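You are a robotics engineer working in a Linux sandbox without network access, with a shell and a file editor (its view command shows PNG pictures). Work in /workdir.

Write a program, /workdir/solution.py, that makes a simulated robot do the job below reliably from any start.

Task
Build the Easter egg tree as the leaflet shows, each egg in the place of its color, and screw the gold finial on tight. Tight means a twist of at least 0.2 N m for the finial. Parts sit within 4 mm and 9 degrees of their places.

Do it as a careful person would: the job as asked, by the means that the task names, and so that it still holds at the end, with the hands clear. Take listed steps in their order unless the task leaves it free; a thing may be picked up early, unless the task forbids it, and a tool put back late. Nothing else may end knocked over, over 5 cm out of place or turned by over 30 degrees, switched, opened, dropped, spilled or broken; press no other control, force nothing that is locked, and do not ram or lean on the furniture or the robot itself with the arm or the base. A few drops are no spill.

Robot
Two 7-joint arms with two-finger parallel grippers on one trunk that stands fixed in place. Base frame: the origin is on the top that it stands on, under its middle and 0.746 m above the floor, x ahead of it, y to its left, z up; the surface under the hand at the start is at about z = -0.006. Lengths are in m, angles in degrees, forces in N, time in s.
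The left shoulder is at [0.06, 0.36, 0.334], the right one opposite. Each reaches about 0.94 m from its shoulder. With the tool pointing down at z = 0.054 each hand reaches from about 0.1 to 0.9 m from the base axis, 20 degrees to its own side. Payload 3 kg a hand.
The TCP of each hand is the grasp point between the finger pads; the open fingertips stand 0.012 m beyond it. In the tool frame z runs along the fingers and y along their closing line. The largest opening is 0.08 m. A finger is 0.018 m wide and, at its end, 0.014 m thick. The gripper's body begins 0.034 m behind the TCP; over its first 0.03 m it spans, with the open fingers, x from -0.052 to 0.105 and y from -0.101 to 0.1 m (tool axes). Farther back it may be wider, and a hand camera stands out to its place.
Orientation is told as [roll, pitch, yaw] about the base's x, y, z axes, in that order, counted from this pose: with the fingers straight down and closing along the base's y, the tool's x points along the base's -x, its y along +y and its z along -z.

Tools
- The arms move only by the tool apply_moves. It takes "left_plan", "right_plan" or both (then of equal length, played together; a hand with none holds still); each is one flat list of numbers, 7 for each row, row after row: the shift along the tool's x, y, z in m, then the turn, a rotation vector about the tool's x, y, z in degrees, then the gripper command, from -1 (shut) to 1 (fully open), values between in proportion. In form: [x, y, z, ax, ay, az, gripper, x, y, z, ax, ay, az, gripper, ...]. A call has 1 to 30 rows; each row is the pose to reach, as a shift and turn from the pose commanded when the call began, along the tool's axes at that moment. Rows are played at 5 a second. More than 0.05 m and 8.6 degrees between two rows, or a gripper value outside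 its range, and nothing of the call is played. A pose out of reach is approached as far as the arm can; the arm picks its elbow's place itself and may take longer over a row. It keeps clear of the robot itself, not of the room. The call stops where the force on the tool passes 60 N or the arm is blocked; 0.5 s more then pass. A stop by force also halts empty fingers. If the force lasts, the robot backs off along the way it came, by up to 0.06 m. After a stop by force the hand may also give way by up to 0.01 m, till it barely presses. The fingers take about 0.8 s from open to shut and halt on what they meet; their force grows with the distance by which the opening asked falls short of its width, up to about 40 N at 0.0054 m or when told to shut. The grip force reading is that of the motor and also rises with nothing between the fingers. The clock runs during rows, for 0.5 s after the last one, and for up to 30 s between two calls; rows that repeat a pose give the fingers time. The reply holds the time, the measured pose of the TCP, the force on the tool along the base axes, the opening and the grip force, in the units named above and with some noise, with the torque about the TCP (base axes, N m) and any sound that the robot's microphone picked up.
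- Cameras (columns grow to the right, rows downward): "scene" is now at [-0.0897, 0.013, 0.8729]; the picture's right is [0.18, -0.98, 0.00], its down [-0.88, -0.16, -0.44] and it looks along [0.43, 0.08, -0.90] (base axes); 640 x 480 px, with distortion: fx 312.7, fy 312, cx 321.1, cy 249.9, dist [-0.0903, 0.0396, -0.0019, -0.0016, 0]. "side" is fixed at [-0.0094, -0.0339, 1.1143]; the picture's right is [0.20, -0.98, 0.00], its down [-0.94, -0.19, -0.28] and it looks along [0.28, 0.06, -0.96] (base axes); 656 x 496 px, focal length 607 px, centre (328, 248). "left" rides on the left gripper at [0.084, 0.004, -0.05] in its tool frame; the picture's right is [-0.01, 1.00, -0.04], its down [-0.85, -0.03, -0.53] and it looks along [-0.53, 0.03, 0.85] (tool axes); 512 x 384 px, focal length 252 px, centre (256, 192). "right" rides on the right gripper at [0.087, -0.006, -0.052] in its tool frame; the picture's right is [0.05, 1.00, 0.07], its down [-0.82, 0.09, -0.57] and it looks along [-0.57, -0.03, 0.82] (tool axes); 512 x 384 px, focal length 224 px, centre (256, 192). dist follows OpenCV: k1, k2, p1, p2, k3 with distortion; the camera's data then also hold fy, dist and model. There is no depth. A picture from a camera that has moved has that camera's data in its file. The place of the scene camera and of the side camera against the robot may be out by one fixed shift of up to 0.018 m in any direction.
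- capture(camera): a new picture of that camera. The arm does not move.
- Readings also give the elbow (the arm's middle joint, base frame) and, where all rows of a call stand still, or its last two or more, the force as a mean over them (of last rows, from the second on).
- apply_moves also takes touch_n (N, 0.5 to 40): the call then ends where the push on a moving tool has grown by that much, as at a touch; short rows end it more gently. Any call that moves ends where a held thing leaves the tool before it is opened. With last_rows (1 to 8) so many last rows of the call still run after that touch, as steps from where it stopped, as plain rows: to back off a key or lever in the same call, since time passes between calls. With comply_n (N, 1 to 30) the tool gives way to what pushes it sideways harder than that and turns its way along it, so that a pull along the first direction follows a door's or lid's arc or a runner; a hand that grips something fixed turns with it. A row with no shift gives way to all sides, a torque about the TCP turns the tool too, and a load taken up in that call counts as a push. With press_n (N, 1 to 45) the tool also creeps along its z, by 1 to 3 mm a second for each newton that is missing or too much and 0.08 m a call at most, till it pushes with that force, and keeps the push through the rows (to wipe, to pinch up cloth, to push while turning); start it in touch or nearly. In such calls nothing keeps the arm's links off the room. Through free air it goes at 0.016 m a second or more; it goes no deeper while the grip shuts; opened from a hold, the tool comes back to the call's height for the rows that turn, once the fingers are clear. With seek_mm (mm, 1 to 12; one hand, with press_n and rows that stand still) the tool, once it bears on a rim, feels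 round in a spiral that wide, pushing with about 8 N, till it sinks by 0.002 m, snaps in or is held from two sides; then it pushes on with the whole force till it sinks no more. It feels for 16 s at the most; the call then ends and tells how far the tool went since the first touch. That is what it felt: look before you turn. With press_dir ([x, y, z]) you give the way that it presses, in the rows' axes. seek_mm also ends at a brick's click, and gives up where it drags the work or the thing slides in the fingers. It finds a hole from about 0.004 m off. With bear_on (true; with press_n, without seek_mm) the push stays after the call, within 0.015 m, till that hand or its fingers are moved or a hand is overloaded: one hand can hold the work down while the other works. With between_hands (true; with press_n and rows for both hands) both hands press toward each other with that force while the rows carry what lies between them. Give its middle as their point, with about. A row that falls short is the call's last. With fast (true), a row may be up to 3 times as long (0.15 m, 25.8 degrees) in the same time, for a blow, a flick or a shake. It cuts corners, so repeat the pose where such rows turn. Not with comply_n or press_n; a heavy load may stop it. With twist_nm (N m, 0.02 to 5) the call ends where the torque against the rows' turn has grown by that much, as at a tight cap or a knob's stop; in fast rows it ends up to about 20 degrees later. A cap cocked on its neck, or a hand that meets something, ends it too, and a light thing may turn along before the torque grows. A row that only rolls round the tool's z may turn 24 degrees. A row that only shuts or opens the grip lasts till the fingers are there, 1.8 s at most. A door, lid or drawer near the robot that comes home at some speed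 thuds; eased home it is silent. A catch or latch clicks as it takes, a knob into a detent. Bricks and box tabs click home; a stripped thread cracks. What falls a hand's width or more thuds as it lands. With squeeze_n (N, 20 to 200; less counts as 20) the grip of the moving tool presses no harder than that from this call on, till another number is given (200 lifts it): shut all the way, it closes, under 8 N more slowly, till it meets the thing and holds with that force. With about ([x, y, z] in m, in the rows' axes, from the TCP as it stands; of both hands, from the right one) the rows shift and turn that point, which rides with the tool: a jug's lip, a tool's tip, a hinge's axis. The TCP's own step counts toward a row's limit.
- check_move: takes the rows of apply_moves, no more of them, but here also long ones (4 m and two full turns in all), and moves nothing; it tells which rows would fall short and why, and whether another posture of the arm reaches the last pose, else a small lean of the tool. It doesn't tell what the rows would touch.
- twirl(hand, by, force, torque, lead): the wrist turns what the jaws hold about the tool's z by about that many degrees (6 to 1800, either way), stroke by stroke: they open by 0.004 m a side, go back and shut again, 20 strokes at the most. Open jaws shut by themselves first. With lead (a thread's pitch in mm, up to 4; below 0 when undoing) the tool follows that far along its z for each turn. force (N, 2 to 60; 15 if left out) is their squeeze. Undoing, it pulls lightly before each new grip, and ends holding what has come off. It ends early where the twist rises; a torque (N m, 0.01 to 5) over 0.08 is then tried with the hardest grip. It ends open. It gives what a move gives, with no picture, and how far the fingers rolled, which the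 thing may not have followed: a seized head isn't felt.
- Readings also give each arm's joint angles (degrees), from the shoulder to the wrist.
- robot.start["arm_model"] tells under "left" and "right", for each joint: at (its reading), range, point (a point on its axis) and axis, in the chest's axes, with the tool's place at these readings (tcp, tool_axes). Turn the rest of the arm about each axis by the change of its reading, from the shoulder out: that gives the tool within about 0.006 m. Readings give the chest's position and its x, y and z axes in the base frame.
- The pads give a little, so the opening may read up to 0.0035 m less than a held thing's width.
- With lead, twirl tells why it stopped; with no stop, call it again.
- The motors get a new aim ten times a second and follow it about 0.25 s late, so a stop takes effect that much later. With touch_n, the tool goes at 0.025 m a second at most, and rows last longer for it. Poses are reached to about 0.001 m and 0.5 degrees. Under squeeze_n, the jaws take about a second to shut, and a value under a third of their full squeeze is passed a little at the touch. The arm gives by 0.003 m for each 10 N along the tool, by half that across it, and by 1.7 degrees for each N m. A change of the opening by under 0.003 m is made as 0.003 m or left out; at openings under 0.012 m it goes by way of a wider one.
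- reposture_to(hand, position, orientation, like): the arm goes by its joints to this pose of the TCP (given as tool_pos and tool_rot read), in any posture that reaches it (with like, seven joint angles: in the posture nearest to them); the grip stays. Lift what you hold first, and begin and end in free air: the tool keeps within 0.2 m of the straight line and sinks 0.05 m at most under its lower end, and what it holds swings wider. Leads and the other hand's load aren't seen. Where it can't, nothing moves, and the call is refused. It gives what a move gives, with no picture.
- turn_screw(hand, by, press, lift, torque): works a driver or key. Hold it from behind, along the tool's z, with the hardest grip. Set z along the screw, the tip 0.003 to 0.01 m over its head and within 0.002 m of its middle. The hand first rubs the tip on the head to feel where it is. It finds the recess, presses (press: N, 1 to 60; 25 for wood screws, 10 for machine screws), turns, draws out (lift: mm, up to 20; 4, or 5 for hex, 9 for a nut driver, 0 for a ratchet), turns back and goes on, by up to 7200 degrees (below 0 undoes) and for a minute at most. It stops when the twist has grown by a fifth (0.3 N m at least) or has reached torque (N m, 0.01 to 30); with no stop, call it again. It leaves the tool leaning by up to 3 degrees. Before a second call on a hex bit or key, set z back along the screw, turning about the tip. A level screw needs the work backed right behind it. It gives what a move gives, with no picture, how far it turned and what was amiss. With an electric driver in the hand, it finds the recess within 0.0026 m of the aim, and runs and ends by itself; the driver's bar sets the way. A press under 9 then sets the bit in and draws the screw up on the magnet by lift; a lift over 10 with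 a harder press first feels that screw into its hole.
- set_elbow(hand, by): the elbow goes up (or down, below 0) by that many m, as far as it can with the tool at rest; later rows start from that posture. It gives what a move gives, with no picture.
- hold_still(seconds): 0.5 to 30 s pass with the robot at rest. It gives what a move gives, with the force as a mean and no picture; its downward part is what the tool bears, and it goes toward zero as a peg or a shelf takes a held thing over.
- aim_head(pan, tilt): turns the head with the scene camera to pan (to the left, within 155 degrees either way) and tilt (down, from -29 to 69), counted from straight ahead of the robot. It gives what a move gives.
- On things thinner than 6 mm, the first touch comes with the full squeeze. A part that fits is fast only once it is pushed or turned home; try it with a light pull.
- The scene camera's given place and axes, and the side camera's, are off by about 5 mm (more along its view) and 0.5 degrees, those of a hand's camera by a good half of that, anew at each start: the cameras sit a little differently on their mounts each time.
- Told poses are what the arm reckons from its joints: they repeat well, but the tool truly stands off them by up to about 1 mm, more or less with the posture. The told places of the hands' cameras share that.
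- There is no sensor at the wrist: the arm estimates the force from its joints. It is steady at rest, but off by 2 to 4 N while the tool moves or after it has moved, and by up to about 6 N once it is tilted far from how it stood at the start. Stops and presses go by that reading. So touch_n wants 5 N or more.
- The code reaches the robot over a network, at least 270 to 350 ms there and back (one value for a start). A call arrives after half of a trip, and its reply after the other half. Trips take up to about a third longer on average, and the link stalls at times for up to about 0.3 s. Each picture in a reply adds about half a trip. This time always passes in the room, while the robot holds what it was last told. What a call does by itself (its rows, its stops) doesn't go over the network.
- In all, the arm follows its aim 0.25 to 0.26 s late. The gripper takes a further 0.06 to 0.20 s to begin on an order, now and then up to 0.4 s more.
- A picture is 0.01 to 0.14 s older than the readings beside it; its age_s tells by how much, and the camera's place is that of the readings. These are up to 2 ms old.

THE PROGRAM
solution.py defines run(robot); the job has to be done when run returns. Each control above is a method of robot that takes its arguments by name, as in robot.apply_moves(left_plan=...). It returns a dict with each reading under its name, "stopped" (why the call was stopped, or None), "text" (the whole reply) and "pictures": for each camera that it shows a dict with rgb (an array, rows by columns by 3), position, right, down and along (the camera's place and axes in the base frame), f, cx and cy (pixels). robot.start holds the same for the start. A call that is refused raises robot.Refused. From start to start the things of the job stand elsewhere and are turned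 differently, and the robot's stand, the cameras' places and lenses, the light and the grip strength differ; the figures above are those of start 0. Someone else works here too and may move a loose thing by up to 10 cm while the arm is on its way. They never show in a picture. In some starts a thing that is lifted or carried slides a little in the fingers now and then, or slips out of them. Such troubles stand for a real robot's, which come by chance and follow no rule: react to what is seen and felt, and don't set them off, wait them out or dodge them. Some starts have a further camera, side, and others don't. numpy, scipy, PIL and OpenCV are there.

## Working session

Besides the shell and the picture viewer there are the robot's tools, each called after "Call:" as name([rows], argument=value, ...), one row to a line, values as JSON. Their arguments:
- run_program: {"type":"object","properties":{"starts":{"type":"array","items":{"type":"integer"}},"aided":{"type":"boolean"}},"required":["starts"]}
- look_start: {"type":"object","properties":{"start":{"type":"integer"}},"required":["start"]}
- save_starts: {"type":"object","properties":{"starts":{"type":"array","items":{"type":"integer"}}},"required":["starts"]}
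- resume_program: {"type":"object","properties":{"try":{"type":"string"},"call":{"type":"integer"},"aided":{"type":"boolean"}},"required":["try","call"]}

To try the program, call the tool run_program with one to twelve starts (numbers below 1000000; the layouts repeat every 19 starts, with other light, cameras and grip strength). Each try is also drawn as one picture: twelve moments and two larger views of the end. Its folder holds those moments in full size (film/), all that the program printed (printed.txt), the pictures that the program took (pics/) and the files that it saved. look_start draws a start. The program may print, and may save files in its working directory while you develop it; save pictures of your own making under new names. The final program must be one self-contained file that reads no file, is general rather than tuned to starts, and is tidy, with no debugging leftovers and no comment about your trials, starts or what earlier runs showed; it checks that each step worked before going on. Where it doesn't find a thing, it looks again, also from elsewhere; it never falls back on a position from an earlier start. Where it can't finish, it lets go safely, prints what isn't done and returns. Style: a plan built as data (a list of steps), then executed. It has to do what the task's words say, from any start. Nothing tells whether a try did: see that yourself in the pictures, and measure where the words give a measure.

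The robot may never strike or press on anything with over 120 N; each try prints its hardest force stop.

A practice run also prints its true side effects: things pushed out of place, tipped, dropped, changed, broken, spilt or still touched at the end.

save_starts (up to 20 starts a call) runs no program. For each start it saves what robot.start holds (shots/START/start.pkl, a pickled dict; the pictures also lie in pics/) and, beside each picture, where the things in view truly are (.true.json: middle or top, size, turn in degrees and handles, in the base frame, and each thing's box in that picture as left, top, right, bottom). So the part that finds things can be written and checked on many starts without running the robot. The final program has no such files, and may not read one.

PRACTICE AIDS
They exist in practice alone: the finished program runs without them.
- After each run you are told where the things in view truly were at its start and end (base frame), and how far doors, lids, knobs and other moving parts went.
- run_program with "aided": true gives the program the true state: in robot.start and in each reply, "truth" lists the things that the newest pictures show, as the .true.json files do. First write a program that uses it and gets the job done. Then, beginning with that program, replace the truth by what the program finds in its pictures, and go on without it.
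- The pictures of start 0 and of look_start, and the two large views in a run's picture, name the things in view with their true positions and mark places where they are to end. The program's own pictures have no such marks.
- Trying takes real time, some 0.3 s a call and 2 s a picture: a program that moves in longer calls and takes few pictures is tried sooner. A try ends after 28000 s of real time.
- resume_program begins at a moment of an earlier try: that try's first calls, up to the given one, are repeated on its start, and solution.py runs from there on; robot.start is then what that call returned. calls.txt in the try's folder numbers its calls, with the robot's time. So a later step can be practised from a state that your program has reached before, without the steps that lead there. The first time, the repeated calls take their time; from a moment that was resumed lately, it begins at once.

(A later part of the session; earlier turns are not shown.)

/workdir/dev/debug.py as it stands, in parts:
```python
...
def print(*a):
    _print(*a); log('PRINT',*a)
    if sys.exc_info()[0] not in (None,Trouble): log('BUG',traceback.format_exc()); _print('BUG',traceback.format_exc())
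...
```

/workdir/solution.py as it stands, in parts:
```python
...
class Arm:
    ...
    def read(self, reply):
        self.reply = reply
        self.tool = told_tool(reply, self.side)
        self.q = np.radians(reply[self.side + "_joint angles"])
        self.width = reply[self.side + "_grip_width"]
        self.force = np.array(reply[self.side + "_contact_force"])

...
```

```bash
cd /workdir && cat src/p2_picture.py src/p3_shapes.py; python - <<'E'
import ast,re
t=open('/workdir/solution.py').read(); tree=ast.parse(t)
names=[n.name for n in ast.walk(tree) if isinstance(n,(ast.FunctionDef,ast.ClassDef))]
names+=[n.id for n in ast.walk(tree) if isinstance(n,ast.Name) and isinstance(n.ctx,ast.Store)]
names+=[n.attr for n in ast.walk(tree) if isinstance(n,ast.Attribute) and isinstance(n.ctx,ast.Store)]
print([n for n in set(names) if len(re.findall(r'\b%s\b'%n,t))<2])
E
```

```text
# ---------------------------------------------------------------- pictures

class Picture:
    """A picture as from a pinhole camera, with that camera's place."""

    FAR = 9.0

    def __init__(self, data, pose, name):
        self.pose, self.name, self.f = pose, name, data["f"]
        self.centre = np.array([data["cx"], data["cy"]]) - 0.5
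        self.rgb = np.asarray(data["rgb"], np.float32)
        if np.any(data.get("dist", 0)):
            lens, pinhole = (np.array([[self.f, 0, self.centre[0]], [0, fy, self.centre[1]], [0, 0, 1]])
                             for fy in (data["fy"], self.f))
            self.rgb = cv2.undistort(self.rgb, lens, np.array(data["dist"]), None, pinhole)
        self.white = np.full(3, 255, np.float32)
        self.depths = np.zeros(self.rgb.shape[:2], np.float32)  # how far each pixel has a free view
        self.depths[3:-3, 3:-3] = self.FAR

    def project(self, points):
        local = self.pose.local(points)
        return self.centre + self.f * local[..., :2] / np.maximum(local[..., 2:], 1e-4)

    def cover(self, corners):
        """Marks what lies behind a convex body as not seen."""
        if len(corners):
            hull = cv2.convexHull(np.clip(self.project(corners), -9999, 9999).round().astype(np.int32))
            inside = cv2.polylines(cv2.fillConvexPoly(np.zeros(self.depths.shape, np.uint8), hull, 1), [hull], True, 1, 5) > 0
            self.depths[inside] = np.minimum(self.depths[inside], self.pose.local(corners)[:, 2].min())

    def sample(self, uv):
        return resample(self.rgb, uv, cv2.INTER_LINEAR, cv2.BORDER_REPLICATE)

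    def sees(self, uv, depth=FAR):
        return resample(self.depths, uv, cv2.INTER_NEAREST, cv2.BORDER_CONSTANT) >= depth


def resample(image, uv, kind, border):
    count = uv.size // 2
    grid = np.zeros((count // 64 + 1, 64, 2), np.float32)
    grid.reshape(-1, 2)[:count] = np.clip(uv, -9999, 9999).reshape(-1, 2)
    found = cv2.remap(image, grid, None, kind, borderMode=border).reshape(len(grid) * 64, -1)
    return found[:count].reshape(uv.shape[:-1] + image.shape[2:])


def lattice(pose, low, high, cell):
    """Points in a pose's x-y plane; the first index runs along x."""
    x, y = np.meshgrid(np.arange(low[0], high[0], cell), np.arange(low[1], high[1], cell), indexing="ij")
    return pose(np.stack([x, y, np.zeros_like(x)], -1))


def blend(pictures, points):
    """The median colour of each point over the pictures, white being 1, and how many of them see it."""
    layers = []
    for picture in pictures:
        uv = picture.project(points)
        layers.append(np.where(picture.sees(uv)[..., None], picture.sample(uv) / picture.white, 9).astype(np.float32))
    layers = np.sort(layers, axis=0)
    count = (layers[..., :1] < 9).sum(0, keepdims=True)
    middle = sum(np.take_along_axis(layers, np.maximum(k, 0) // 2, 0)[0] for k in (count - 1, count)) / 2
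    return middle * (count[0] > 0), count[0, ..., 0]


def paper_white(pictures, points):
    """The colour that the pictures give to the paper at these points."""
    colours, count = blend(pictures, points)
    colours = colours[(count > 0) & (colours.max(-1) < 0.96) & (colours.min(-1) > 0.2)]
    if len(colours) < 20:
        return pictures[0].white
    return pictures[0].white * np.median(colours / colours.mean(1, keepdims=True), axis=0)


def edge_grain(picture):
    """The direction of the edge at each pixel, as the cosine and sine of twice its angle; zero where there is none."""
    rgb = cv2.GaussianBlur(picture.rgb / picture.white, (0, 0), 0.7)
    across, down = (cv2.Sobel(rgb, -1, *order) / 8 for order in ((1, 0), (0, 1)))
    xx, yy, xy = (across ** 2).sum(-1), (down ** 2).sum(-1), (across * down).sum(-1)
    full = xx + yy + (0.06 * (0.15 + rgb.mean(-1))) ** 2
    grain = cv2.GaussianBlur(np.dstack([xx - yy, 2 * xy]) / full[..., None], (0, 0), 0.8)
    return grain * (picture.depths == picture.FAR)[..., None]


def roundness(pictures, centres, radius):
    """How well the pictures bear out a ball at each of these points."""
    total, weight = np.zeros(centres.shape[:-1]), np.full(centres.shape[:-1], 0.5)
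    for picture in pictures:
        grain, uv, local = edge_grain(picture), picture.project(centres), picture.pose.local(centres)
        seen = picture.sees(uv) & (length(local) < 0.55)
        uv, depth, distance = uv[seen], local[seen][:, 2:], length(local[seen])
        outward = unit(uv - picture.centre)
        stretch = outward * (distance[:, None] / depth - 1)
        votes = [resample(grain, uv + picture.f * radius / depth * ((x, y) + stretch * (outward @ (x, y))[:, None]),
                          cv2.INTER_LINEAR, cv2.BORDER_CONSTANT) @ (x * x - y * y, 2 * x * y) for x, y, _ in circle(16)]
        steepness = (picture.pose.p[2] - centres[seen][:, 2]) / distance
        trust = np.minimum(1, (0.33 / distance) ** 2) * np.clip(2 * steepness - 0.6, 0, 1)
        total[seen] += trust * np.mean(votes, axis=0)
        weight[seen] += trust
    return total / weight


def locate_mat(picture, size):
    """The place of the blue mat in a picture from far above, and its contrast against the table."""
    cell, band, best = 4 * MM, 8, (-1, None)
    for yaw in np.arange(-30, 30.1, 1.0):
        points = lattice(Pose(turn(EZ, yaw)), (0, -0.8), (0.85, 0.8), cell)
        red, _, blue = np.moveaxis(picture.sample(picture.project(points)), -1, 0)
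        blueness = np.clip((blue - red) / (blue + red + 20), -0.15, 0.15)
        for scale in (0.94, 0.97, 1.0, 1.03, 1.06):
            inner = np.round(size[::-1] * scale / cell / 2).astype(int) * 2 + 1
            sizes = [inner + extra for extra in (-2 * band, 0, 2 * band)]
            sums = [cv2.boxFilter(blueness, -1, tuple(s.tolist()), normalize=False) for s in sizes]
            areas = np.diff([s.prod() for s in sizes])
            contrast = (sums[1] - sums[0]) / areas[0] - (sums[2] - sums[1]) / areas[1]
            at = np.unravel_index(np.argmax(contrast), contrast.shape)
            if contrast[at] > best[0]:
                best = contrast[at], Pose(turn(EZ, yaw), points[at])
    return best[::-1]


def track_print(pictures, sheet, size):
    """Finds the same printed details in several pictures of a sheet: (picture, detail, line of sight) rows."""
    points = lattice(sheet, (-size[0] / 2, 0), (size[0] / 2, size[1]), MM)
    sift, features = cv2.SIFT_create(900), []
    for picture in pictures:
        uv = picture.project(points)
        flat = picture.sample(uv).mean(-1)
        flat = np.clip(flat * 200 / (cv2.blur(flat, (61, 61)) + 1), 0, 255).astype(np.uint8)
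        spots, looks = sift.detectAndCompute(flat, picture.sees(uv).astype(np.uint8))
        features.append((np.array([spot.pt for spot in spots]).reshape(-1, 2), looks))
    main = int(np.argmax([len(places) for places, _ in features]))
    rows = []
    for k, (places, looks) in enumerate(features):
        pairs = cv2.BFMatcher().knnMatch(looks, features[main][1], k=2) if len(places) > 20 else []
        pairs = np.array([(a.queryIdx, a.trainIdx) for a, b in pairs if a.distance < 0.8 * b.distance])
        if len(pairs) < 20:
            continue
        agree = cv2.findHomography(places[pairs[:, 0]], features[main][0][pairs[:, 1]], cv2.RANSAC, 1.2)[1].ravel() > 0
        if agree.sum() >= 20:
            found = places[pairs[agree, 0], ::-1] * MM - [size[0] / 2, 0]
            sights = pictures[k].pose.local(sheet(np.c_[found, np.zeros(len(found))]))
            rows.append(np.c_[np.full(len(found), k), pairs[agree, 1], sights])
    return np.vstack([np.zeros((0, 5)), *rows])


def calibrate(pictures, sheet, size):
    """How the hand cameras truly sit, from pictures of a flat printed sheet.

    Gives each camera's correction, the doubt that is left in it, and the sheet's true plane."""
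    rows = track_print(pictures, sheet, size)
    view, detail = rows[:, :2].astype(int).T
    count = np.bincount(detail)

    def unpack(x):
        return dict(zip(SIDES, x[:12].reshape(2, 6))), sheet.nudged([0, 0, *x[12:], 0])

    def scatter(x):
        corrections, plane = unpack(x)
        R, p = stacked([plane.inv @ picture.pose.nudged(corrections[picture.name]) for picture in pictures])
        sights = np.einsum("nij,nj->ni", R[view], rows[:, 2:])
        hits = p[view, :2] - sights[:, :2] * (p[view, 2:] / sights[:, 2:])
        misses = [(hit - np.bincount(detail, hit)[detail] / count[detail]) / hit.std() for hit in hits.T]
        return np.r_[np.concatenate(misses) / 0.004, x / np.repeat([0.006, 0.012, 0.006, 0.012, 0.2], 3)]

    solved = least_squares(scatter, np.zeros(15), loss="soft_l1", x_scale=MM)
    doubts = np.sqrt(np.diag(np.linalg.inv(solved.jac.T @ solved.jac)))
    corrections, plane = unpack(solved.x)
    return corrections, {side: doubt[:3].max() for side, doubt in unpack(doubts)[0].items()}, plane


# ---------------------------------------------------------------- the kit's shapes

def circle(count, phase=0.0):
    angles = (np.arange(count) + phase) * 2 * np.pi / count
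    return np.stack([np.cos(angles), np.sin(angles), np.zeros(count)], 1)


def lathe(profile, at=(0, 0, 0), count=48):
    """Points on a round body, from (radius, height) pairs."""
    return np.vstack([circle(count) * radius + height * EZ for radius, height in profile]) + at


def rounded(profile, count=30):
    profile = np.array(profile, float)
    run = np.r_[0, np.cumsum(length(np.diff(profile, axis=0)))]
    return CubicSpline(run, profile)(np.linspace(0, run[-1], count))


OUTLINE, PALE, DARK = 0, 1, -1


def ring_mark(radius, height, normal, sense, beyond, count):
    """A circular edge on a surface with this (outward, upward) normal: rows of point, direction, normal and what lies beyond."""
    around = circle(count)
    return np.c_[around * radius + height * EZ, sense * np.cross(EZ, around), unit(around * normal[0] + normal[1] * EZ),
                 np.full(count, beyond)]


def square_mark(half, height, facing):
    """The rim of a square hole."""
    return np.array([[*((out + along * share) * half + height * EZ), *(-facing * along), *(facing * EZ), DARK]
                     for out, along in zip(circle(4), circle(4, 1)) for share in np.linspace(-0.6, 0.6, 4)])


def ball_ring(radius, height, size, count, at=(0, 0, 0)):
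    return np.c_[circle(count) * radius + height * EZ + at, np.full(count, size)]


class Shape:
    """A rigid form: convex pieces in layers from back to front, edges on its surface, and balls that fill it."""

    def __init__(self, kind, layers, marks, balls, unit_length, peg=(0, 0, 0)):
        self.kind = kind
        self.pieces = [(rank, piece * unit_length) for rank, layer in enumerate(layers) for piece in layer]
        self.marks = np.vstack([np.zeros((0, 10)), *marks]) * np.repeat([unit_length, 1], [3, 7])
        self.balls = np.vstack([NO_BALLS, *balls]) * unit_length
        self.skin = np.vstack([piece for _, piece in self.pieces])
        self.reach, self.radius, self.top = self.skin.max(0)
        self.foot = -self.skin[:, 2].min()
        self.waist = self.skin[self.skin[:, 1] > 0.99 * self.radius, 2].mean()
        self.peg = np.array(peg) * unit_length

    def depth_below(self, R):
        """How far the shape reaches under its origin when it is turned like this."""
        return -(self.skin @ R[2]).min()

    def edges(self, picture, pose, spacing=2.5):
        """The edges in view: points on the shape, their pixels, outward normals there, and their sorts."""
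        seen = picture.pose.inv @ pose
        hulls = [(rank, Hull(piece, seen, picture)) for rank, piece in self.pieces]
        hulls = [(rank, hull) for rank, hull in hulls if len(hull.corners) > 2]
        groups = [(rank, hull, *hull.spread(spacing), OUTLINE) for rank, hull in hulls]
        points, along, normals, sorts = np.split(self.marks, [3, 6, 9], axis=1)
        facing = (unit(seen.inv.p - points) * normals).sum(1) > 0.3
        step = unit(picture.project(pose(points + 1e-4 * along)) - picture.project(pose(points)))
        groups.append((0.5, None, points[facing], step[facing, ::-1] * [-1, 1], sorts[facing, 0]))
        found = []
        for rank, own, points, normals, sorts in groups:
            uv = picture.project(pose(points))
            keep = picture.sees(uv, np.abs(seen(points)[:, 2]) + 5 * MM)
            for other_rank, other in hulls:
                if other is not own and other_rank >= rank:
                    keep &= other.outside(uv) > 1.0
            found.append(np.c_[points, uv, normals, np.full(len(uv), sorts)][keep])
        found = np.vstack(found)
        return found[:, :3], found[:, 3:5], found[:, 5:7], found[:, 7]


def squared(shape, hold):
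    """A shape's pose in the tool's axes, once the fingers have pressed it straight and to their middle."""
    axis = hold.x if shape.kind == "branch" else hold.z
    turned = Pose(swing(axis, axis * (1, 0, 1))) @ hold
    return Pose(turned.R, turned.p * (1, 0, 1))


class Hull:
    """The outline of a convex piece in a picture."""

    def __init__(self, piece, seen, picture):
        local = seen(piece)
        ahead = local[:, 2] > 0.015
        uv = picture.centre + picture.f * local[ahead, :2] / local[ahead, 2:]
        order = cv2.convexHull(uv.astype(np.float32), returnPoints=False).ravel() if len(uv) > 2 else []
        self.points, self.depths, self.corners = piece[ahead][order], local[ahead, 2][order], uv[order]
        self.sides = np.roll(self.corners, -1, 0) - self.corners
        self.normals = unit(self.sides[:, ::-1] * [1, -1])

    def outside(self, uv):
        return (uv @ self.normals.T - (self.corners * self.normals).sum(1)).max(1)

    def spread(self, spacing):
        lengths = length(self.sides)
        run = np.cumsum(lengths)
        at = np.arange(spacing / 2, run[-1], max(spacing, run[-1] / 600))
        side = np.searchsorted(run, at)
        after = (side + 1) % len(run)
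        rest = (run[side] - at) / lengths[side]
        weights = np.stack([rest / self.depths[side], (1 - rest) / self.depths[after]])[..., None]
        return (weights[0] * self.points[side] + weights[1] * self.points[after]) / weights.sum(0), self.normals[side]


class Kit:
    """The parts' forms, drawn in mm, at the size that the kit is found to have."""

    MAT = (331.5, 822.4, 8)
    PEG_RADII = (126.7, 103.9, 76.55, 56.25)
    COLLAR, PITCH, POST, STUD, THREAD, BAR, PEG = 48, 38, 198, 208, 6, 10, 10
    EGG = ((10.3, -16), (13.9, -10), (15.6, -4), (15.9, 2), (15.2, 9), (12.4, 17), (8.7, 23), (3.5, 27.4), (0, 28.6))
    BEAD = ((9.3, -14), (13.5, -8), (15.3, 0), (13.5, 8), (9.3, 14))
    FINIAL = ((15, 8.3), (14, 15), (10.6, 21), (6.5, 25), (0, 28.5))

    def __init__(self, scale):
        self.scale, self.mm = scale, scale * MM
        corner = np.array(self.MAT[:2]) / 2
        sheet = [(x, y, 0) for x in np.linspace(-1, 1, 15) * corner[0] for y in np.linspace(-1, 1, 35) * corner[1]]
        self.mat = Shape("mat", [[np.array(sheet)]], [], [], self.mm)
        self.stand = self.draw_stand()
        self.branches = [self.draw_branch(radius) for radius in self.PEG_RADII]
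        egg = rounded(self.EGG)
        stripes = [ring_mark(np.interp(z, *egg.T[::-1]), z, (1, z / 35), sense, PALE, 30)
                   for z, sense in ((-1, -1), (1.8, 1), (7, -1), (9.8, 1))]
        self.egg = Shape("egg", [[lathe(egg)]], stripes + [ring_mark(3.3, -16, (0, -1), 1, DARK, 12)],
                         [[(0, 0, -1, 15.6), (0, 0, 6, 15.3), (0, 0, 16, 12.3)]], self.mm)
        self.bead = Shape("bead", [[lathe(rounded(self.BEAD))]],
                          [ring_mark(6.55, 14 * up, (0, up), -up, DARK, 24) for up in (-1, 1)], [[(0, 0, 0, 15.5)]], self.mm)
        self.finial = Shape("finial", [[lathe([(12.1, -18), (15, -14), *rounded(self.FINIAL, 18)])]],
                            [ring_mark(4.9, -18, (0, -1), 1, DARK, 14)],
                            [[(0, 0, -5, 15.5), (0, 0, 4, 15), (0, 0, 12, 14.8)]], self.mm)

    def draw_stand(self):
        section = np.array([out * 4.95 + np.cross(EZ, out) * aside for out in circle(4) for aside in (-4, 4)])
        post = [section + height * EZ for height in np.linspace(self.COLLAR, self.POST - 4, 12)]
        layers = [[lathe([(78.1, 0), (78.1, 15.5), (70.9, 23.4)], count=96)], [lathe([(16.8, 34), (16.8, self.COLLAR)])],
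                  [np.vstack(post + [0.78 * section + self.POST * EZ])],
                  [lathe([(3.85, self.POST), (3.85, self.STUD - 1.2), (2.85, self.STUD)])]]
        balls = [ball_ring(radius, height, 12, int(radius * 0.55)) for radius, height in ((67, 11), (53, 15), (38, 18), (23, 21))]
        balls += [chain((0, 0, 20), (0, 0, 33), 18), chain((0, 0, 50), (0, 0, 202), 6.6)]
        return Shape("stand", layers, [], balls, self.mm)

    def draw_branch(self, radius):
        top, ends = self.BAR / 2, [(-radius, 0, 0), (radius, 0, 0)]
        bar = np.array(list(itertools.product(np.linspace(-radius, radius, 25), (-9.1, 9.1), (-top, top))))
        discs = [lathe([(size, -top), (size, top)], at) for size, at in zip((14.1, 14.1, 16.1), [*ends, (0, 0, 0)])]
        pegs = [lathe([(3, top), (3, top + self.PEG - 1.5), (2.1, top + self.PEG)], at, 24) for at in ends]
        balls = [chain((-radius, aside, 0), (radius, aside, 0), 6, 7) for aside in (-3.7, 3.7)]
        balls += [ball_ring(size, 0, 6, 9, at) for size, at in zip((8.6, 8.6, 10), [*ends, (0, 0, 0)])]
        balls += [chain(at + 7 * EZ, at + 12 * EZ, 3.4) for at in ends]
        holes = [square_mark(5.4, up * top, up) for up in (-1, 1)]
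        return Shape("branch", [[bar, *discs], pegs], holes, balls, self.mm, peg=(radius, 0, top))
['__add__', '__call__', '__matmul__']
```

```bash
cd /workdir && cp solution.py dev/solution_v085.py && rm -rf dev/src_v085 && cp -r src dev/src_v085; ls runs | tail -12; ls runs/080*/pics | head -30 | tr '\n' ' '
```

```text
074_start215
075_start215
076_start215
077_start215
078_start222
079_start222
080_start222
081_start215
081_start222
082_start222
083_start222
084_start222
456_left.json 456_left.png 457_right.json 457_right.png 459_scene.json 459_scene.png 460_scene.json 460_scene.png 462_scene.json 462_scene.png 464_scene.json 464_scene.png 466_scene.json 466_scene.png 468_scene.json 468_scene.png 470_scene.json 470_scene.png 472_scene.json 472_scene.png 474_scene.json 474_scene.png 476_scene.json 476_scene.png 478_scene.json 478_scene.png 480_scene.json 480_scene.png 
```

Call:
run_program(starts=[234,241,210,212,217,219])

```text
start 234: the program ran to its end; ended at 1558 s after 938 calls; force stops 0; side effects: none; picture: runs/085_start234/film.png
truly, at the start (base frame, m): longest branch middle [0.327, 0.301, 0.027], turned 98.0 degrees; spacer bead middle [0.491, -0.166, 0.019], turned -145.0 degrees; pink peg egg middle [0.437, -0.236, 0.027], turned -34.0 degrees; blue peg egg middle [0.349, -0.371, 0.013], turned 174.0 degrees; long branch middle [0.431, 0.317, 0.027], turned 94.0 degrees; spacer bead middle [0.198, 0.197, 0.019], turned -60.0 degrees; yellow peg egg middle [0.524, -0.035, 0.015], turned 46.0 degrees; green peg egg middle [0.574, -0.248, 0.013], turned 60.0 degrees; short branch middle [0.248, 0.294, 0.027], turned 86.0 degrees; spacer bead middle [0.523, -0.3, 0.019], turned 35.0 degrees; blue peg egg middle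 [0.315, -0.071, 0.027], turned 175.0 degrees; pink peg egg middle [0.205, 0.29, 0.027], turned 96.0 degrees; shortest branch middle [0.377, 0.292, 0.027], turned 93.0 degrees; spacer bead middle [0.205, -0.143, 0.019], turned 161.0 degrees; green peg egg middle [0.293, -0.154, 0.027], turned 21.0 degrees; yellow peg egg middle [0.35, -0.141, 0.027], turned 173.0 degrees
truly, at the end (base frame, m): longest branch middle [0.374, 0.067, 0.061], turned 95.0 degrees; spacer bead middle [0.373, 0.066, 0.109], turned -132.0 degrees; pink peg egg middle [0.364, 0.185, 0.081], turned -64.0 degrees; blue peg egg middle [0.369, 0.137, 0.152], turned -176.0 degrees; long branch middle [0.373, 0.067, 0.096], turned 4.0 degrees; spacer bead middle [0.374, 0.066, 0.18], turned 140.0 degrees; yellow peg egg middle [0.426, 0.069, 0.188], turned 124.0 degrees; green peg egg middle [0.322, 0.064, 0.188], turned -147.0 degrees; short branch middle [0.373, 0.066, 0.132], turned 93.0 degrees; spacer bead middle [0.373, 0.066, 0.074], turned 5.0 degrees; blue peg egg middle [0.384, -0.051, 0.081], turned -95.0 degrees; pink peg egg middle [0.377, -0.005, 0.152], turned -38.0 degrees; shortest branch middle [0.374, 0.066, 0.167], turned 3.0 degrees; spacer bead middle [0.374, 0.066, 0.145], turned -146.0 degrees; green peg egg middle [0.47, 0.073, 0.117], turned -173.0 degrees; yellow peg egg middle [0.277, 0.06, 0.117], turned -157.0 degrees
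To start the finial on its thread: the finial cannot be put down as it sits in the hand.
The finial takes 0.51 N m.
The tree is built and its finial is tight.

start 241: the program ran to its end; ended at 1448 s after 898 calls; force stops 0; side effects: none; picture: runs/085_start241/film.png
truly, at the start (base frame, m): longest branch middle [0.347, 0.275, 0.027], turned 93.0 degrees; spacer bead middle [0.365, -0.072, 0.019], turned 14.0 degrees; pink peg egg middle [0.55, -0.352, 0.019], turned 111.0 degrees; blue peg egg middle [0.515, -0.015, 0.027], turned 139.0 degrees; long branch middle [0.462, 0.291, 0.027], turned 103.0 degrees; spacer bead middle [0.194, -0.093, 0.011], turned 27.0 degrees; yellow peg egg middle [0.36, -0.236, 0.027], turned 64.0 degrees; green peg egg middle [0.23, -0.155, 0.027], turned 152.0 degrees; short branch middle [0.279, 0.284, 0.027], turned 99.0 degrees; spacer bead middle [0.168, 0.162, 0.011], turned -103.0 degrees; blue peg egg middle [0.51, -0.293, 0.027], turned 104.0 degrees; pink peg egg middle [0.498, -0.362, 0.019], turned 100.0 degrees; shortest branch middle [0.404, 0.29, 0.027], turned 89.0 degrees; spacer bead middle [0.194, 0.227, 0.019], turned 3.0 degrees; green peg egg middle [0.383, -0.32, 0.027], turned 90.0 degrees; yellow peg egg middle [0.521, -0.143, 0.027], turned -5.0 degrees
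truly, at the end (base frame, m): longest branch middle [0.386, 0.051, 0.061], turned 96.0 degrees; spacer bead middle [0.386, 0.05, 0.111], turned 165.0 degrees; pink peg egg middle [0.373, 0.172, 0.082], turned -83.0 degrees; blue peg egg middle [0.38, 0.123, 0.155], turned 20.0 degrees; long branch middle [0.386, 0.05, 0.098], turned 6.0 degrees; spacer bead middle [0.386, 0.05, 0.184], turned -125.0 degrees; yellow peg egg middle [0.287, 0.04, 0.119], turned -116.0 degrees; green peg egg middle [0.332, 0.046, 0.192], turned -59.0 degrees; short branch middle [0.386, 0.05, 0.134], turned 95.0 degrees; spacer bead middle [0.386, 0.05, 0.147], turned -61.0 degrees; blue peg egg middle [0.4, -0.07, 0.082], turned -30.0 degrees; pink peg egg middle [0.392, -0.023, 0.155], turned -5.0 degrees; shortest branch middle [0.386, 0.05, 0.17], turned -175.0 degrees; spacer bead middle [0.386, 0.051, 0.075], turned 94.0 degrees; green peg egg middle [0.485, 0.06, 0.119], turned 59.0 degrees; yellow peg egg middle [0.44, 0.055, 0.192], turned -141.0 degrees
The finial takes 0.43 N m.
The blue egg is hard to make out in the hand.
The yellow egg is hard to make out in the hand.
The tree is built and its finial is tight.

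start 210: the program ran to its end; ended at 1264 s after 822 calls; force stops 0; side effects: none; picture: runs/085_start210/film.png
truly, at the start (base frame, m): longest branch middle [0.417, 0.273, 0.02], turned 79.0 degrees; spacer bead middle [0.23, -0.021, 0.012], turned -44.0 degrees; pink peg egg middle [0.399, -0.274, 0.02], turned 70.0 degrees; blue peg egg middle [0.349, -0.149, 0.02], turned -6.0 degrees; long branch middle [0.536, 0.258, 0.02], turned 84.0 degrees; spacer bead middle [0.277, 0.33, 0.012], turned 0.0 degrees; yellow peg egg middle [0.317, -0.196, 0.02], turned 153.0 degrees; green peg egg middle [0.542, -0.267, 0.006], turned -143.0 degrees; short branch middle [0.344, 0.281, 0.02], turned 87.0 degrees; spacer bead middle [0.221, 0.176, 0.005], turned 105.0 degrees; blue peg egg middle [0.508, -0.384, 0.012], turned -27.0 degrees; pink peg egg middle [0.448, -0.362, 0.012], turned -31.0 degrees; shortest branch middle [0.471, 0.261, 0.02], turned 82.0 degrees; spacer bead middle [0.485, -0.068, 0.012], turned -145.0 degrees; green peg egg middle [0.382, -0.21, 0.02], turned 105.0 degrees; yellow peg egg middle [0.272, 0.232, 0.02], turned 168.0 degrees
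truly, at the end (base frame, m): longest branch middle [0.423, 0.043, 0.053], turned 85.0 degrees; spacer bead middle [0.423, 0.043, 0.066], turned 91.0 degrees; pink peg egg middle [0.432, 0.16, 0.073], turned -65.0 degrees; blue peg egg middle [0.429, 0.113, 0.144], turned 99.0 degrees; long branch middle [0.423, 0.043, 0.088], turned -5.0 degrees; spacer bead middle [0.423, 0.043, 0.172], turned -18.0 degrees; yellow peg egg middle [0.475, 0.037, 0.179], turned 63.0 degrees; green peg egg middle [0.371, 0.049, 0.179], turned -46.0 degrees; short branch middle [0.423, 0.043, 0.123], turned 85.0 degrees; spacer bead middle [0.423, 0.043, 0.101], turned 96.0 degrees; blue peg egg middle [0.413, -0.074, 0.073], turned -116.0 degrees; pink peg egg middle [0.417, -0.027, 0.144], turned -151.0 degrees; shortest branch middle [0.423, 0.044, 0.159], turned 173.0 degrees; spacer bead middle [0.423, 0.044, 0.136], turned 149.0 degrees; green peg egg middle [0.519, 0.036, 0.109], turned -150.0 degrees; yellow peg egg middle [0.327, 0.05, 0.109], turned 63.0 degrees
To thread on the short branch: the part has left the right hand.
The finial takes 0.57 N m.
The tree is built and its finial is tight.

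start 212: the program ran to its end; ended at 1379 s after 841 calls; force stops 0; side effects: none; picture: runs/085_start212/film.png
truly, at the start (base frame, m): longest branch middle [0.429, 0.289, 0.027], turned 75.0 degrees; spacer bead middle [0.421, -0.205, 0.019], turned 145.0 degrees; pink peg egg middle [0.504, -0.196, 0.027], turned -92.0 degrees; blue peg egg middle [0.349, -0.159, 0.027], turned 17.0 degrees; long branch middle [0.545, 0.292, 0.027], turned 83.0 degrees; spacer bead middle [0.489, -0.339, 0.019], turned -13.0 degrees; yellow peg egg middle [0.381, -0.056, 0.027], turned 126.0 degrees; green peg egg middle [0.253, -0.121, 0.027], turned -148.0 degrees; short branch middle [0.358, 0.289, 0.027], turned 73.0 degrees; spacer bead middle [0.211, 0.069, 0.011], turned 167.0 degrees; blue peg egg middle [0.474, -0.12, 0.027], turned -49.0 degrees; pink peg egg middle [0.454, -0.238, 0.027], turned -154.0 degrees; shortest branch middle [0.491, 0.279, 0.027], turned -97.0 degrees; spacer bead middle [0.23, -0.002, 0.019], turned 69.0 degrees; green peg egg middle [0.336, -0.326, 0.027], turned -170.0 degrees; yellow peg egg middle [0.262, 0.233, 0.027], turned 87.0 degrees
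truly, at the end (base frame, m): longest branch middle [0.424, 0.047, 0.063], turned 84.0 degrees; spacer bead middle [0.425, 0.048, 0.189], turned -38.0 degrees; pink peg egg middle [0.415, -0.027, 0.159], turned -48.0 degrees; blue peg egg middle [0.411, -0.077, 0.084], turned 2.0 degrees; long branch middle [0.425, 0.047, 0.1], turned -7.0 degrees; spacer bead middle [0.425, 0.047, 0.114], turned -82.0 degrees; yellow peg egg middle [0.323, 0.059, 0.122], turned 96.0 degrees; green peg egg middle [0.526, 0.035, 0.122], turned 166.0 degrees; short branch middle [0.425, 0.047, 0.137], turned 82.0 degrees; spacer bead middle [0.425, 0.048, 0.151], turned 90.0 degrees; blue peg egg middle [0.435, 0.121, 0.159], turned -19.0 degrees; pink peg egg middle [0.438, 0.171, 0.084], turned 26.0 degrees; shortest branch middle [0.425, 0.048, 0.175], turned 172.0 degrees; spacer bead middle [0.425, 0.047, 0.076], turned 158.0 degrees; green peg egg middle [0.37, 0.055, 0.197], turned -125.0 degrees; yellow peg egg middle [0.48, 0.04, 0.197], turned 72.0 degrees
The finial takes 0.46 N m.
The tree is built and its finial is tight.

start 217: the program ran to its end; ended at 1428 s after 920 calls; force stops 0; side effects: none; picture: runs/085_start217/film.png
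truly, at the start (base frame, m): longest branch middle [0.401, 0.266, 0.019], turned 85.0 degrees; spacer bead middle [0.469, -0.05, 0.011], turned 87.0 degrees; pink peg egg middle [0.46, -0.375, 0.011], turned 53.0 degrees; blue peg egg middle [0.24, -0.174, 0.019], turned -73.0 degrees; long branch middle [0.526, 0.263, 0.019], turned 98.0 degrees; spacer bead middle [0.255, 0.318, 0.011], turned 65.0 degrees; yellow peg egg middle [0.51, -0.302, 0.019], turned -41.0 degrees; green peg egg middle [0.398, -0.372, 0.011], turned -170.0 degrees; short branch middle [0.318, 0.279, 0.019], turned -74.0 degrees; spacer bead middle [0.193, 0.117, 0.003], turned -78.0 degrees; blue peg egg middle [0.605, -0.242, 0.004], turned -74.0 degrees; pink peg egg middle [0.426, -0.286, 0.019], turned -122.0 degrees; shortest branch middle [0.459, 0.271, 0.019], turned 91.0 degrees; spacer bead middle [0.178, -0.056, 0.003], turned -164.0 degrees; green peg egg middle [0.487, -0.166, 0.019], turned 177.0 degrees; yellow peg egg middle [0.349, -0.278, 0.019], turned -114.0 degrees
truly, at the end (base frame, m): longest branch middle [0.416, 0.041, 0.053], turned 88.0 degrees; spacer bead middle [0.416, 0.042, 0.067], turned 2.0 degrees; pink peg egg middle [0.413, -0.032, 0.147], turned -53.0 degrees; blue peg egg middle [0.413, -0.08, 0.074], turned -133.0 degrees; long branch middle [0.416, 0.041, 0.09], turned 177.0 degrees; spacer bead middle [0.417, 0.042, 0.176], turned 107.0 degrees; yellow peg egg middle [0.316, 0.046, 0.111], turned 109.0 degrees; green peg egg middle [0.362, 0.046, 0.184], turned -107.0 degrees; short branch middle [0.416, 0.041, 0.126], turned -93.0 degrees; spacer bead middle [0.416, 0.042, 0.14], turned -90.0 degrees; blue peg egg middle [0.42, 0.114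, 0.147], turned 11.0 degrees; pink peg egg middle [0.419, 0.162, 0.074], turned 162.0 degrees; shortest branch middle [0.416, 0.042, 0.163], turned -4.0 degrees; spacer bead middle [0.416, 0.042, 0.103], turned 132.0 degrees; green peg egg middle [0.516, 0.037, 0.111], turned -33.0 degrees; yellow peg egg middle [0.47, 0.038, 0.184], turned 126.0 degrees
To clear the ground round the stand: the fingers did not close on the finial.
The finial takes 0.55 N m.
To set the blue egg on the short branch: the fingers did not close on the blue egg.
The tree is built and its finial is tight.

start 219: the program ran to its end; ended at 1464 s after 896 calls; force stops 0; side effects: none; picture: runs/085_start219/film.png
truly, at the start (base frame, m): longest branch middle [0.42, 0.244, 0.028], turned 89.0 degrees; spacer bead middle [0.231, 0.216, 0.013], turned 146.0 degrees; pink peg egg middle [0.383, -0.329, 0.028], turned -18.0 degrees; blue peg egg middle [0.518, -0.32, 0.02], turned 126.0 degrees; long branch middle [0.521, 0.219, 0.028], turned -102.0 degrees; spacer bead middle [0.148, -0.058, 0.013], turned 150.0 degrees; yellow peg egg middle [0.545, -0.099, 0.018], turned 93.0 degrees; green peg egg middle [0.47, -0.405, 0.02], turned -25.0 degrees; short branch middle [0.359, 0.245, 0.028], turned -90.0 degrees; spacer bead middle [0.486, -0.228, 0.02], turned -165.0 degrees; blue peg egg middle [0.343, -0.229, 0.028], turned -119.0 degrees; pink peg egg middle [0.333, -0.147, 0.028], turned -55.0 degrees; shortest branch middle [0.462, 0.236, 0.028], turned -95.0 degrees; spacer bead middle [0.224, 0.159, 0.014], turned 28.0 degrees; green peg egg middle [0.242, -0.005, 0.028], turned -17.0 degrees; yellow peg egg middle [0.306, -0.394, 0.02], turned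 133.0 degrees
truly, at the end (base frame, m): longest branch middle [0.411, 0.015, 0.061], turned 84.0 degrees; spacer bead middle [0.413, 0.015, 0.109], turned -49.0 degrees; pink peg egg middle [0.406, -0.056, 0.151], turned -78.0 degrees; blue peg egg middle [0.42, 0.085, 0.151], turned -128.0 degrees; long branch middle [0.413, 0.015, 0.096], turned 174.0 degrees; spacer bead middle [0.413, 0.015, 0.144], turned -39.0 degrees; yellow peg egg middle [0.464, 0.01, 0.186], turned -95.0 degrees; green peg egg middle [0.508, 0.005, 0.116], turned 50.0 degrees; short branch middle [0.413, 0.015, 0.131], turned -96.0 degrees; spacer bead middle [0.412, 0.015, 0.074], turned -129.0 degrees; blue peg egg middle [0.4, -0.101, 0.081], turned -177.0 degrees; pink peg egg middle [0.423, 0.131, 0.081], turned -160.0 degrees; shortest branch middle [0.413, 0.015, 0.166], turned -7.0 degrees; spacer bead middle [0.413, 0.015, 0.179], turned -147.0 degrees; green peg egg middle [0.361, 0.02, 0.186], turned -18.0 degrees; yellow peg egg middle [0.318, 0.024, 0.116], turned -92.0 degrees
The finial takes 0.54 N m.
To set the yellow egg on the shortest branch: the yellow egg cannot be put down as it sits in the hand.
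The tree is built and its finial is tight.
```

```bash
cd /workdir && cmp solution.py dev/solution_v085.py && echo same; cat dev/chk.py; cat dev/meas.py; cat dev/g2.py
```

```text
same
"""montage: leaflet close-up and last tree picture of each run"""
import sys,glob,json,numpy as np,cv2
cols=[]
for run in sys.argv[1:]:
    P=sorted(glob.glob('runs/%s/pics/*_[lr]*.png'%run),key=lambda p:int(p.split('/')[-1].split('_')[0]))
    hand=[p for p in P if not p.split('/')[-1].startswith('000')]
    def upright(p):
        im=cv2.imread(p); d=json.load(open(p[:-4]+'.json'))
        return cv2.rotate(im,cv2.ROTATE_180) if d['down'][2]>0 else im
    a=[upright(p) for p in (hand[8],hand[-1])]
    a=np.vstack([cv2.resize(x,(400,300),interpolation=cv2.INTER_AREA) for x in a]); cv2.putText(a,run,(4,16),0,0.55,(0,0,255),2); cols.append(a)
cv2.imwrite('/tmp/a.png',np.hstack(cols))
from dev.st import *
import json
def pics(run,lo,hi):
    out=[]
    for f in sorted(glob.glob('/workdir/runs/%s/pics/*.json'%run)):
        n,cam=os.path.basename(f)[:-5].split('_')
        if cam in SIDES and lo<=int(n)<hi:
            d=json.load(open(f)); d['rgb']=cv2.imread(f[:-5]+'.png')[...,::-1]; out.append(Picture(d,told_camera(d),cam))
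    return out
END={ # true end places of the outer eggs (pink, blue | green, yellow) and the inner ones (blue, pink | yellow, green), and of the post
 '051_start9':[(373,161),(392,-81),(481,47),(283,33),(377,113),(386,-33),(436,43),(328,37),(382,40)],
 '051_start10':[(435,130),(397,-101),(511,0),(322,27),(426,84),(407,-56),(467,6),(365,21),(416,14)],
 '051_start11':[(352,187),(357,-47),(450,73),(258,68),(353,141),(355,-1),(406,70),(302,71),(354,70)],
 '051_start12':[(368,140),(358,-95),(459,18),(266,26),(366,93),(361,-49),(416,20),(311,23),(363,22)],
 '051_start13':[(375,171),(399,-71),(486,60),(287,41),(381,123),(393,-23),(441,52),(333,48),(387,50)],
 '052_start14':[(386,108),(414,-132),(500,0),(302,-22),(393,61),(409,-83),(454,-5),(347,-17),(401,-11)],
 '052_start15':[(357,184),(383,-50),(466,78),(274,56),(361,138),(379,-3),(422,75),(318,62),(370,68)],
 '052_start16':[(398,102),(366,-144),(483,-36),(281,-8),(393,52),(372,-96),(436,-30),(327,-15),(382,-22)],
 '052_start17':[(412,96),(384,-147),(498,-35),(299,-14),(406,49),(392,-98),(452,-34),(344,-16),(398,-25)],
 '052_start18':[(336,158),(358,-78),(445,50),(250,29),(342,112),(352,-31),(400,45),(294,35),(347,40)]}
END={
 '072_start209':[(396,207),(406,-45),(505,84),(298,78),(399,157),(403,5),(458,81),(346,80),(401,81)],
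 '072_start211':[(374,169),(378,-69),(474,53),(278,48),(374,122),(378,-22),(430,50),(323,50),(376,50)],
 '072_start213':[(389,219),(419,-28),(507,110),(303,84),(396,172),(415,22),(460,101),(349,90),(405,96.5)],
 '072_start214':[(370,189),(386,-45),(474,78),(282,66),(375,143),(381,2),(430,72),(326,72),(378,72)],
 '072_start215':[(371,186),(377,-51),(472,66),(277,69),(377,139),(372,-4),(427,64),(322,71),(374,67)],
 '072_start216':[(376,106),(361,-133),(468,-22),(270,-6),(376,59),(362,-86),(423,-21),(317,-6),(369,-14)],
 '073_start218':[(381,160),(389,-82),(484,39),(286,38),(385,111),(385,-35),(438,39),(331,39),(385,38.5)],
 '073_start220':[(347,181),(355,-53),(446,66),(254,60),(349,134),(354,-7),(403,65),(299,62),(350.5,64)],
 '073_start222':[(381,170),(402,-71),(490,58),(292,42),(389,122),(393,-24),(445,49),(337,51),(391,49.3)],
 '073_start224':[(363,185),(380,-51),(468,74),(275,59),(366,138),(377,-4),(424,70),(320,64),(371.5,66.7)]}
if __name__=='__main__':
  for run in list(END)[int(sys.argv[1]):int(sys.argv[2])]:
    d=json.load(open('/workdir/runs/%s/pics/001_scene.json'%run)); d['rgb']=cv2.imread('/workdir/runs/%s/pics/001_scene.png'%run)[...,::-1]
    kit=Kit(0.96); mat,_=locate_mat(Picture(d,told_camera(d),'scene'),np.array(Kit.MAT[:2])*kit.mm)
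    bench=Bench(kit,mat); P=pics(run,2,200)[:25]
    c,_,bench.sheet=calibrate(P,bench.sheet,bench.SHEET)
    for p in P: p.pose=p.pose.nudged(c[p.name])
    Finder(bench,NO_BALLS).measure_mat(P); yaw=heading(bench.mat.x); E=np.array(END[run],float)
    want=[E[8]+s*r*bench.kit.scale*level(yaw+a)[:2] for r,a in zip(Kit.PEG_RADII,(90,0,90,0)) for s in (1,-1)]
    off=[round(wrap(heading(E[2*k]-E[2*k+1])-yaw,90),1) for k in range(4)]
    print(run,'mat yaw %.1f'%yaw,'post moved %.1f mm'%length(E[8]-1000*bench.stand.pose.p[:2]),'branch deg',off,'worst egg %.1f mm'%length(E[:8]-want).max(),flush=True)
from dev.grain import *
def polar(bench,at):
    mm=bench.kit.mm; r=np.arange(24,69,0.7); c=circle(720)
    return at+(r[:,None,None]*c+np.interp(r,(16.8,70.9),(34,23.4))[:,None,None]*EZ)*mm
def grain(bench,P,at):
    pts=polar(bench,at); tot=np.zeros(pts.shape[:2]); W=tot.copy()
    for p in P:
        uv=p.project(pts); rgb=p.sample(uv); d=length(pts-p.pose.p); steep=(p.pose.p[2]-pts[...,2])/d
        ok=p.sees(uv)&(rgb[...,2]<0.55*rgb[...,0])&(rgb[...,1]<0.72*rgb[...,0])&(steep>0.45)&(d<0.4)&(rgb[...,0]>25)
        ok=cv2.erode(cv2.medianBlur(ok.astype(np.uint8),5),np.ones((7,11),np.uint8)).astype(np.float32)
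        if ok.sum()<500: continue
        g=np.log(rgb[...,0]+rgb[...,1]+5); blur=lambda x,s:cv2.GaussianBlur(x,(0,0),s*1.6,sigmaY=s)
        h=np.clip(g-blur(g*ok,3)/(blur(ok,3)+1e-6),-0.06,0.06); w=ok*(steep*0.25/d)**2
        tot+=h*w; W+=w
    return tot/(W+0.5)
out=[]
for run in sys.argv[2:]:
    bench,F,P=setup(run); at=bench.stand.pose.p
    last=P[-3:]; end=max((F.fit(bench.stand,last,leeway((4,4,0.3),0),bench.stand.pose.shifted(s)) for s in (0*EX,*0.008*circle(6))),key=Fit.evidence).pose.p
    a,b=grain(bench,P[:45],at),grain(bench,P[-52:],end)
    c=np.array([(np.roll(a,k,1)*b).sum() for k in range(-180,181)])/np.sqrt((a*a).sum()*(b*b).sum()); k=np.argmax(c)
    print(run,'stand turned %.1f'%((k-180)/2),'corr %.2f'%c[k],'next %.2f'%c[np.abs(np.arange(361)-k)>10].max(),'moved',(end-at)*1000,flush=True)
    out+= [a,b]
cv2.imwrite(sys.argv[1],np.clip(128+np.vstack(out)*3000,0,255).astype(np.uint8))
```

```bash
cd /workdir && python - <<'E'
t=open('dev/meas.py').read()
t=t.replace("if __name__=='__main__':","""END={
 '085_start234':[(364,185),(384,-51),(470,73),(277,60),(369,137),(377,-5),(426,69),(322,64),(373.5,66.2)],
 '085_start241':[(373,172),(400,-70),(485,60),(287,40),(380,123),(392,-23),(440,55),(332,46),(386,50.3)],
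 '085_start210':[(432,160),(413,-74),(519,36),(327,50),(429,113),(417,-27),(475,37),(371,49),(423,43.3)],
 '085_start212':[(438,171),(411,-77),(526,35),(323,59),(435,121),(415,-27),(480,40),(370,55),(425,47.4)],
 '085_start217':[(419,162),(413,-80),(516,37),(316,46),(420,114),(413,-32),(470,38),(362,46),(416,41.6)],
 '085_start219':[(423,131),(400,-101),(508,5),(318,24),(420,85),(406,-56),(464,10),(361,20),(412.7,15)],
}
if __name__=='__main__':""")
open('dev/meas.py','w').write(t)
E
R=$(ls runs | grep ^085_); python -m dev.meas 0 6; python -m dev.g2 /tmp/g.png $R; python -m dev.chk 085_start210 085_start212 085_start217; cp /tmp/a.png /tmp/a1.png; python -m dev.chk 085_start219 085_start234 085_start241; cp /tmp/a.png /tmp/a2.png
```

```text
085_start234 mat yaw 5.0 post moved 1.0 mm branch deg [-0.2, -1.2, -1.8, -2.3] worst egg 2.8 mm
085_start241 mat yaw 6.2 post moved 2.4 mm branch deg [0.2, -0.4, -1.5, -1.4] worst egg 1.9 mm
085_start210 mat yaw -5.4 post moved 2.1 mm branch deg [0.8, 1.3, 0.5, -1.1] worst egg 2.4 mm
085_start212 mat yaw -6.5 post moved 0.4 mm branch deg [0.3, -0.3, -1.2, -1.3] worst egg 1.9 mm
085_start217 mat yaw -2.0 post moved 2.7 mm branch deg [0.5, -0.6, -0.8, -2.3] worst egg 2.5 mm
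085_start219 mat yaw -6.5 post moved 1.1 mm branch deg [0.9, 0.8, 0.9, 1.0] worst egg 3.0 mm
085_start210 stand turned 0.5 corr 0.22 next 0.08 moved [ 1.828 -0.508  0.21 ]
085_start212 stand turned 1.5 corr 0.22 next 0.10 moved [-1.26  -1.186  0.257]
085_start217 stand turned 1.0 corr 0.35 next 0.13 moved [-1.903  0.738  0.479]
085_start219 stand turned 0.5 corr 0.33 next 0.16 moved [-0.082  1.698  0.387]
085_start234 stand turned 1.0 corr 0.30 next 0.15 moved [ 2.164 -0.11   0.141]
085_start241 stand turned 0.0 corr 0.24 next 0.08 moved [-1.53   2.212  0.508]
```

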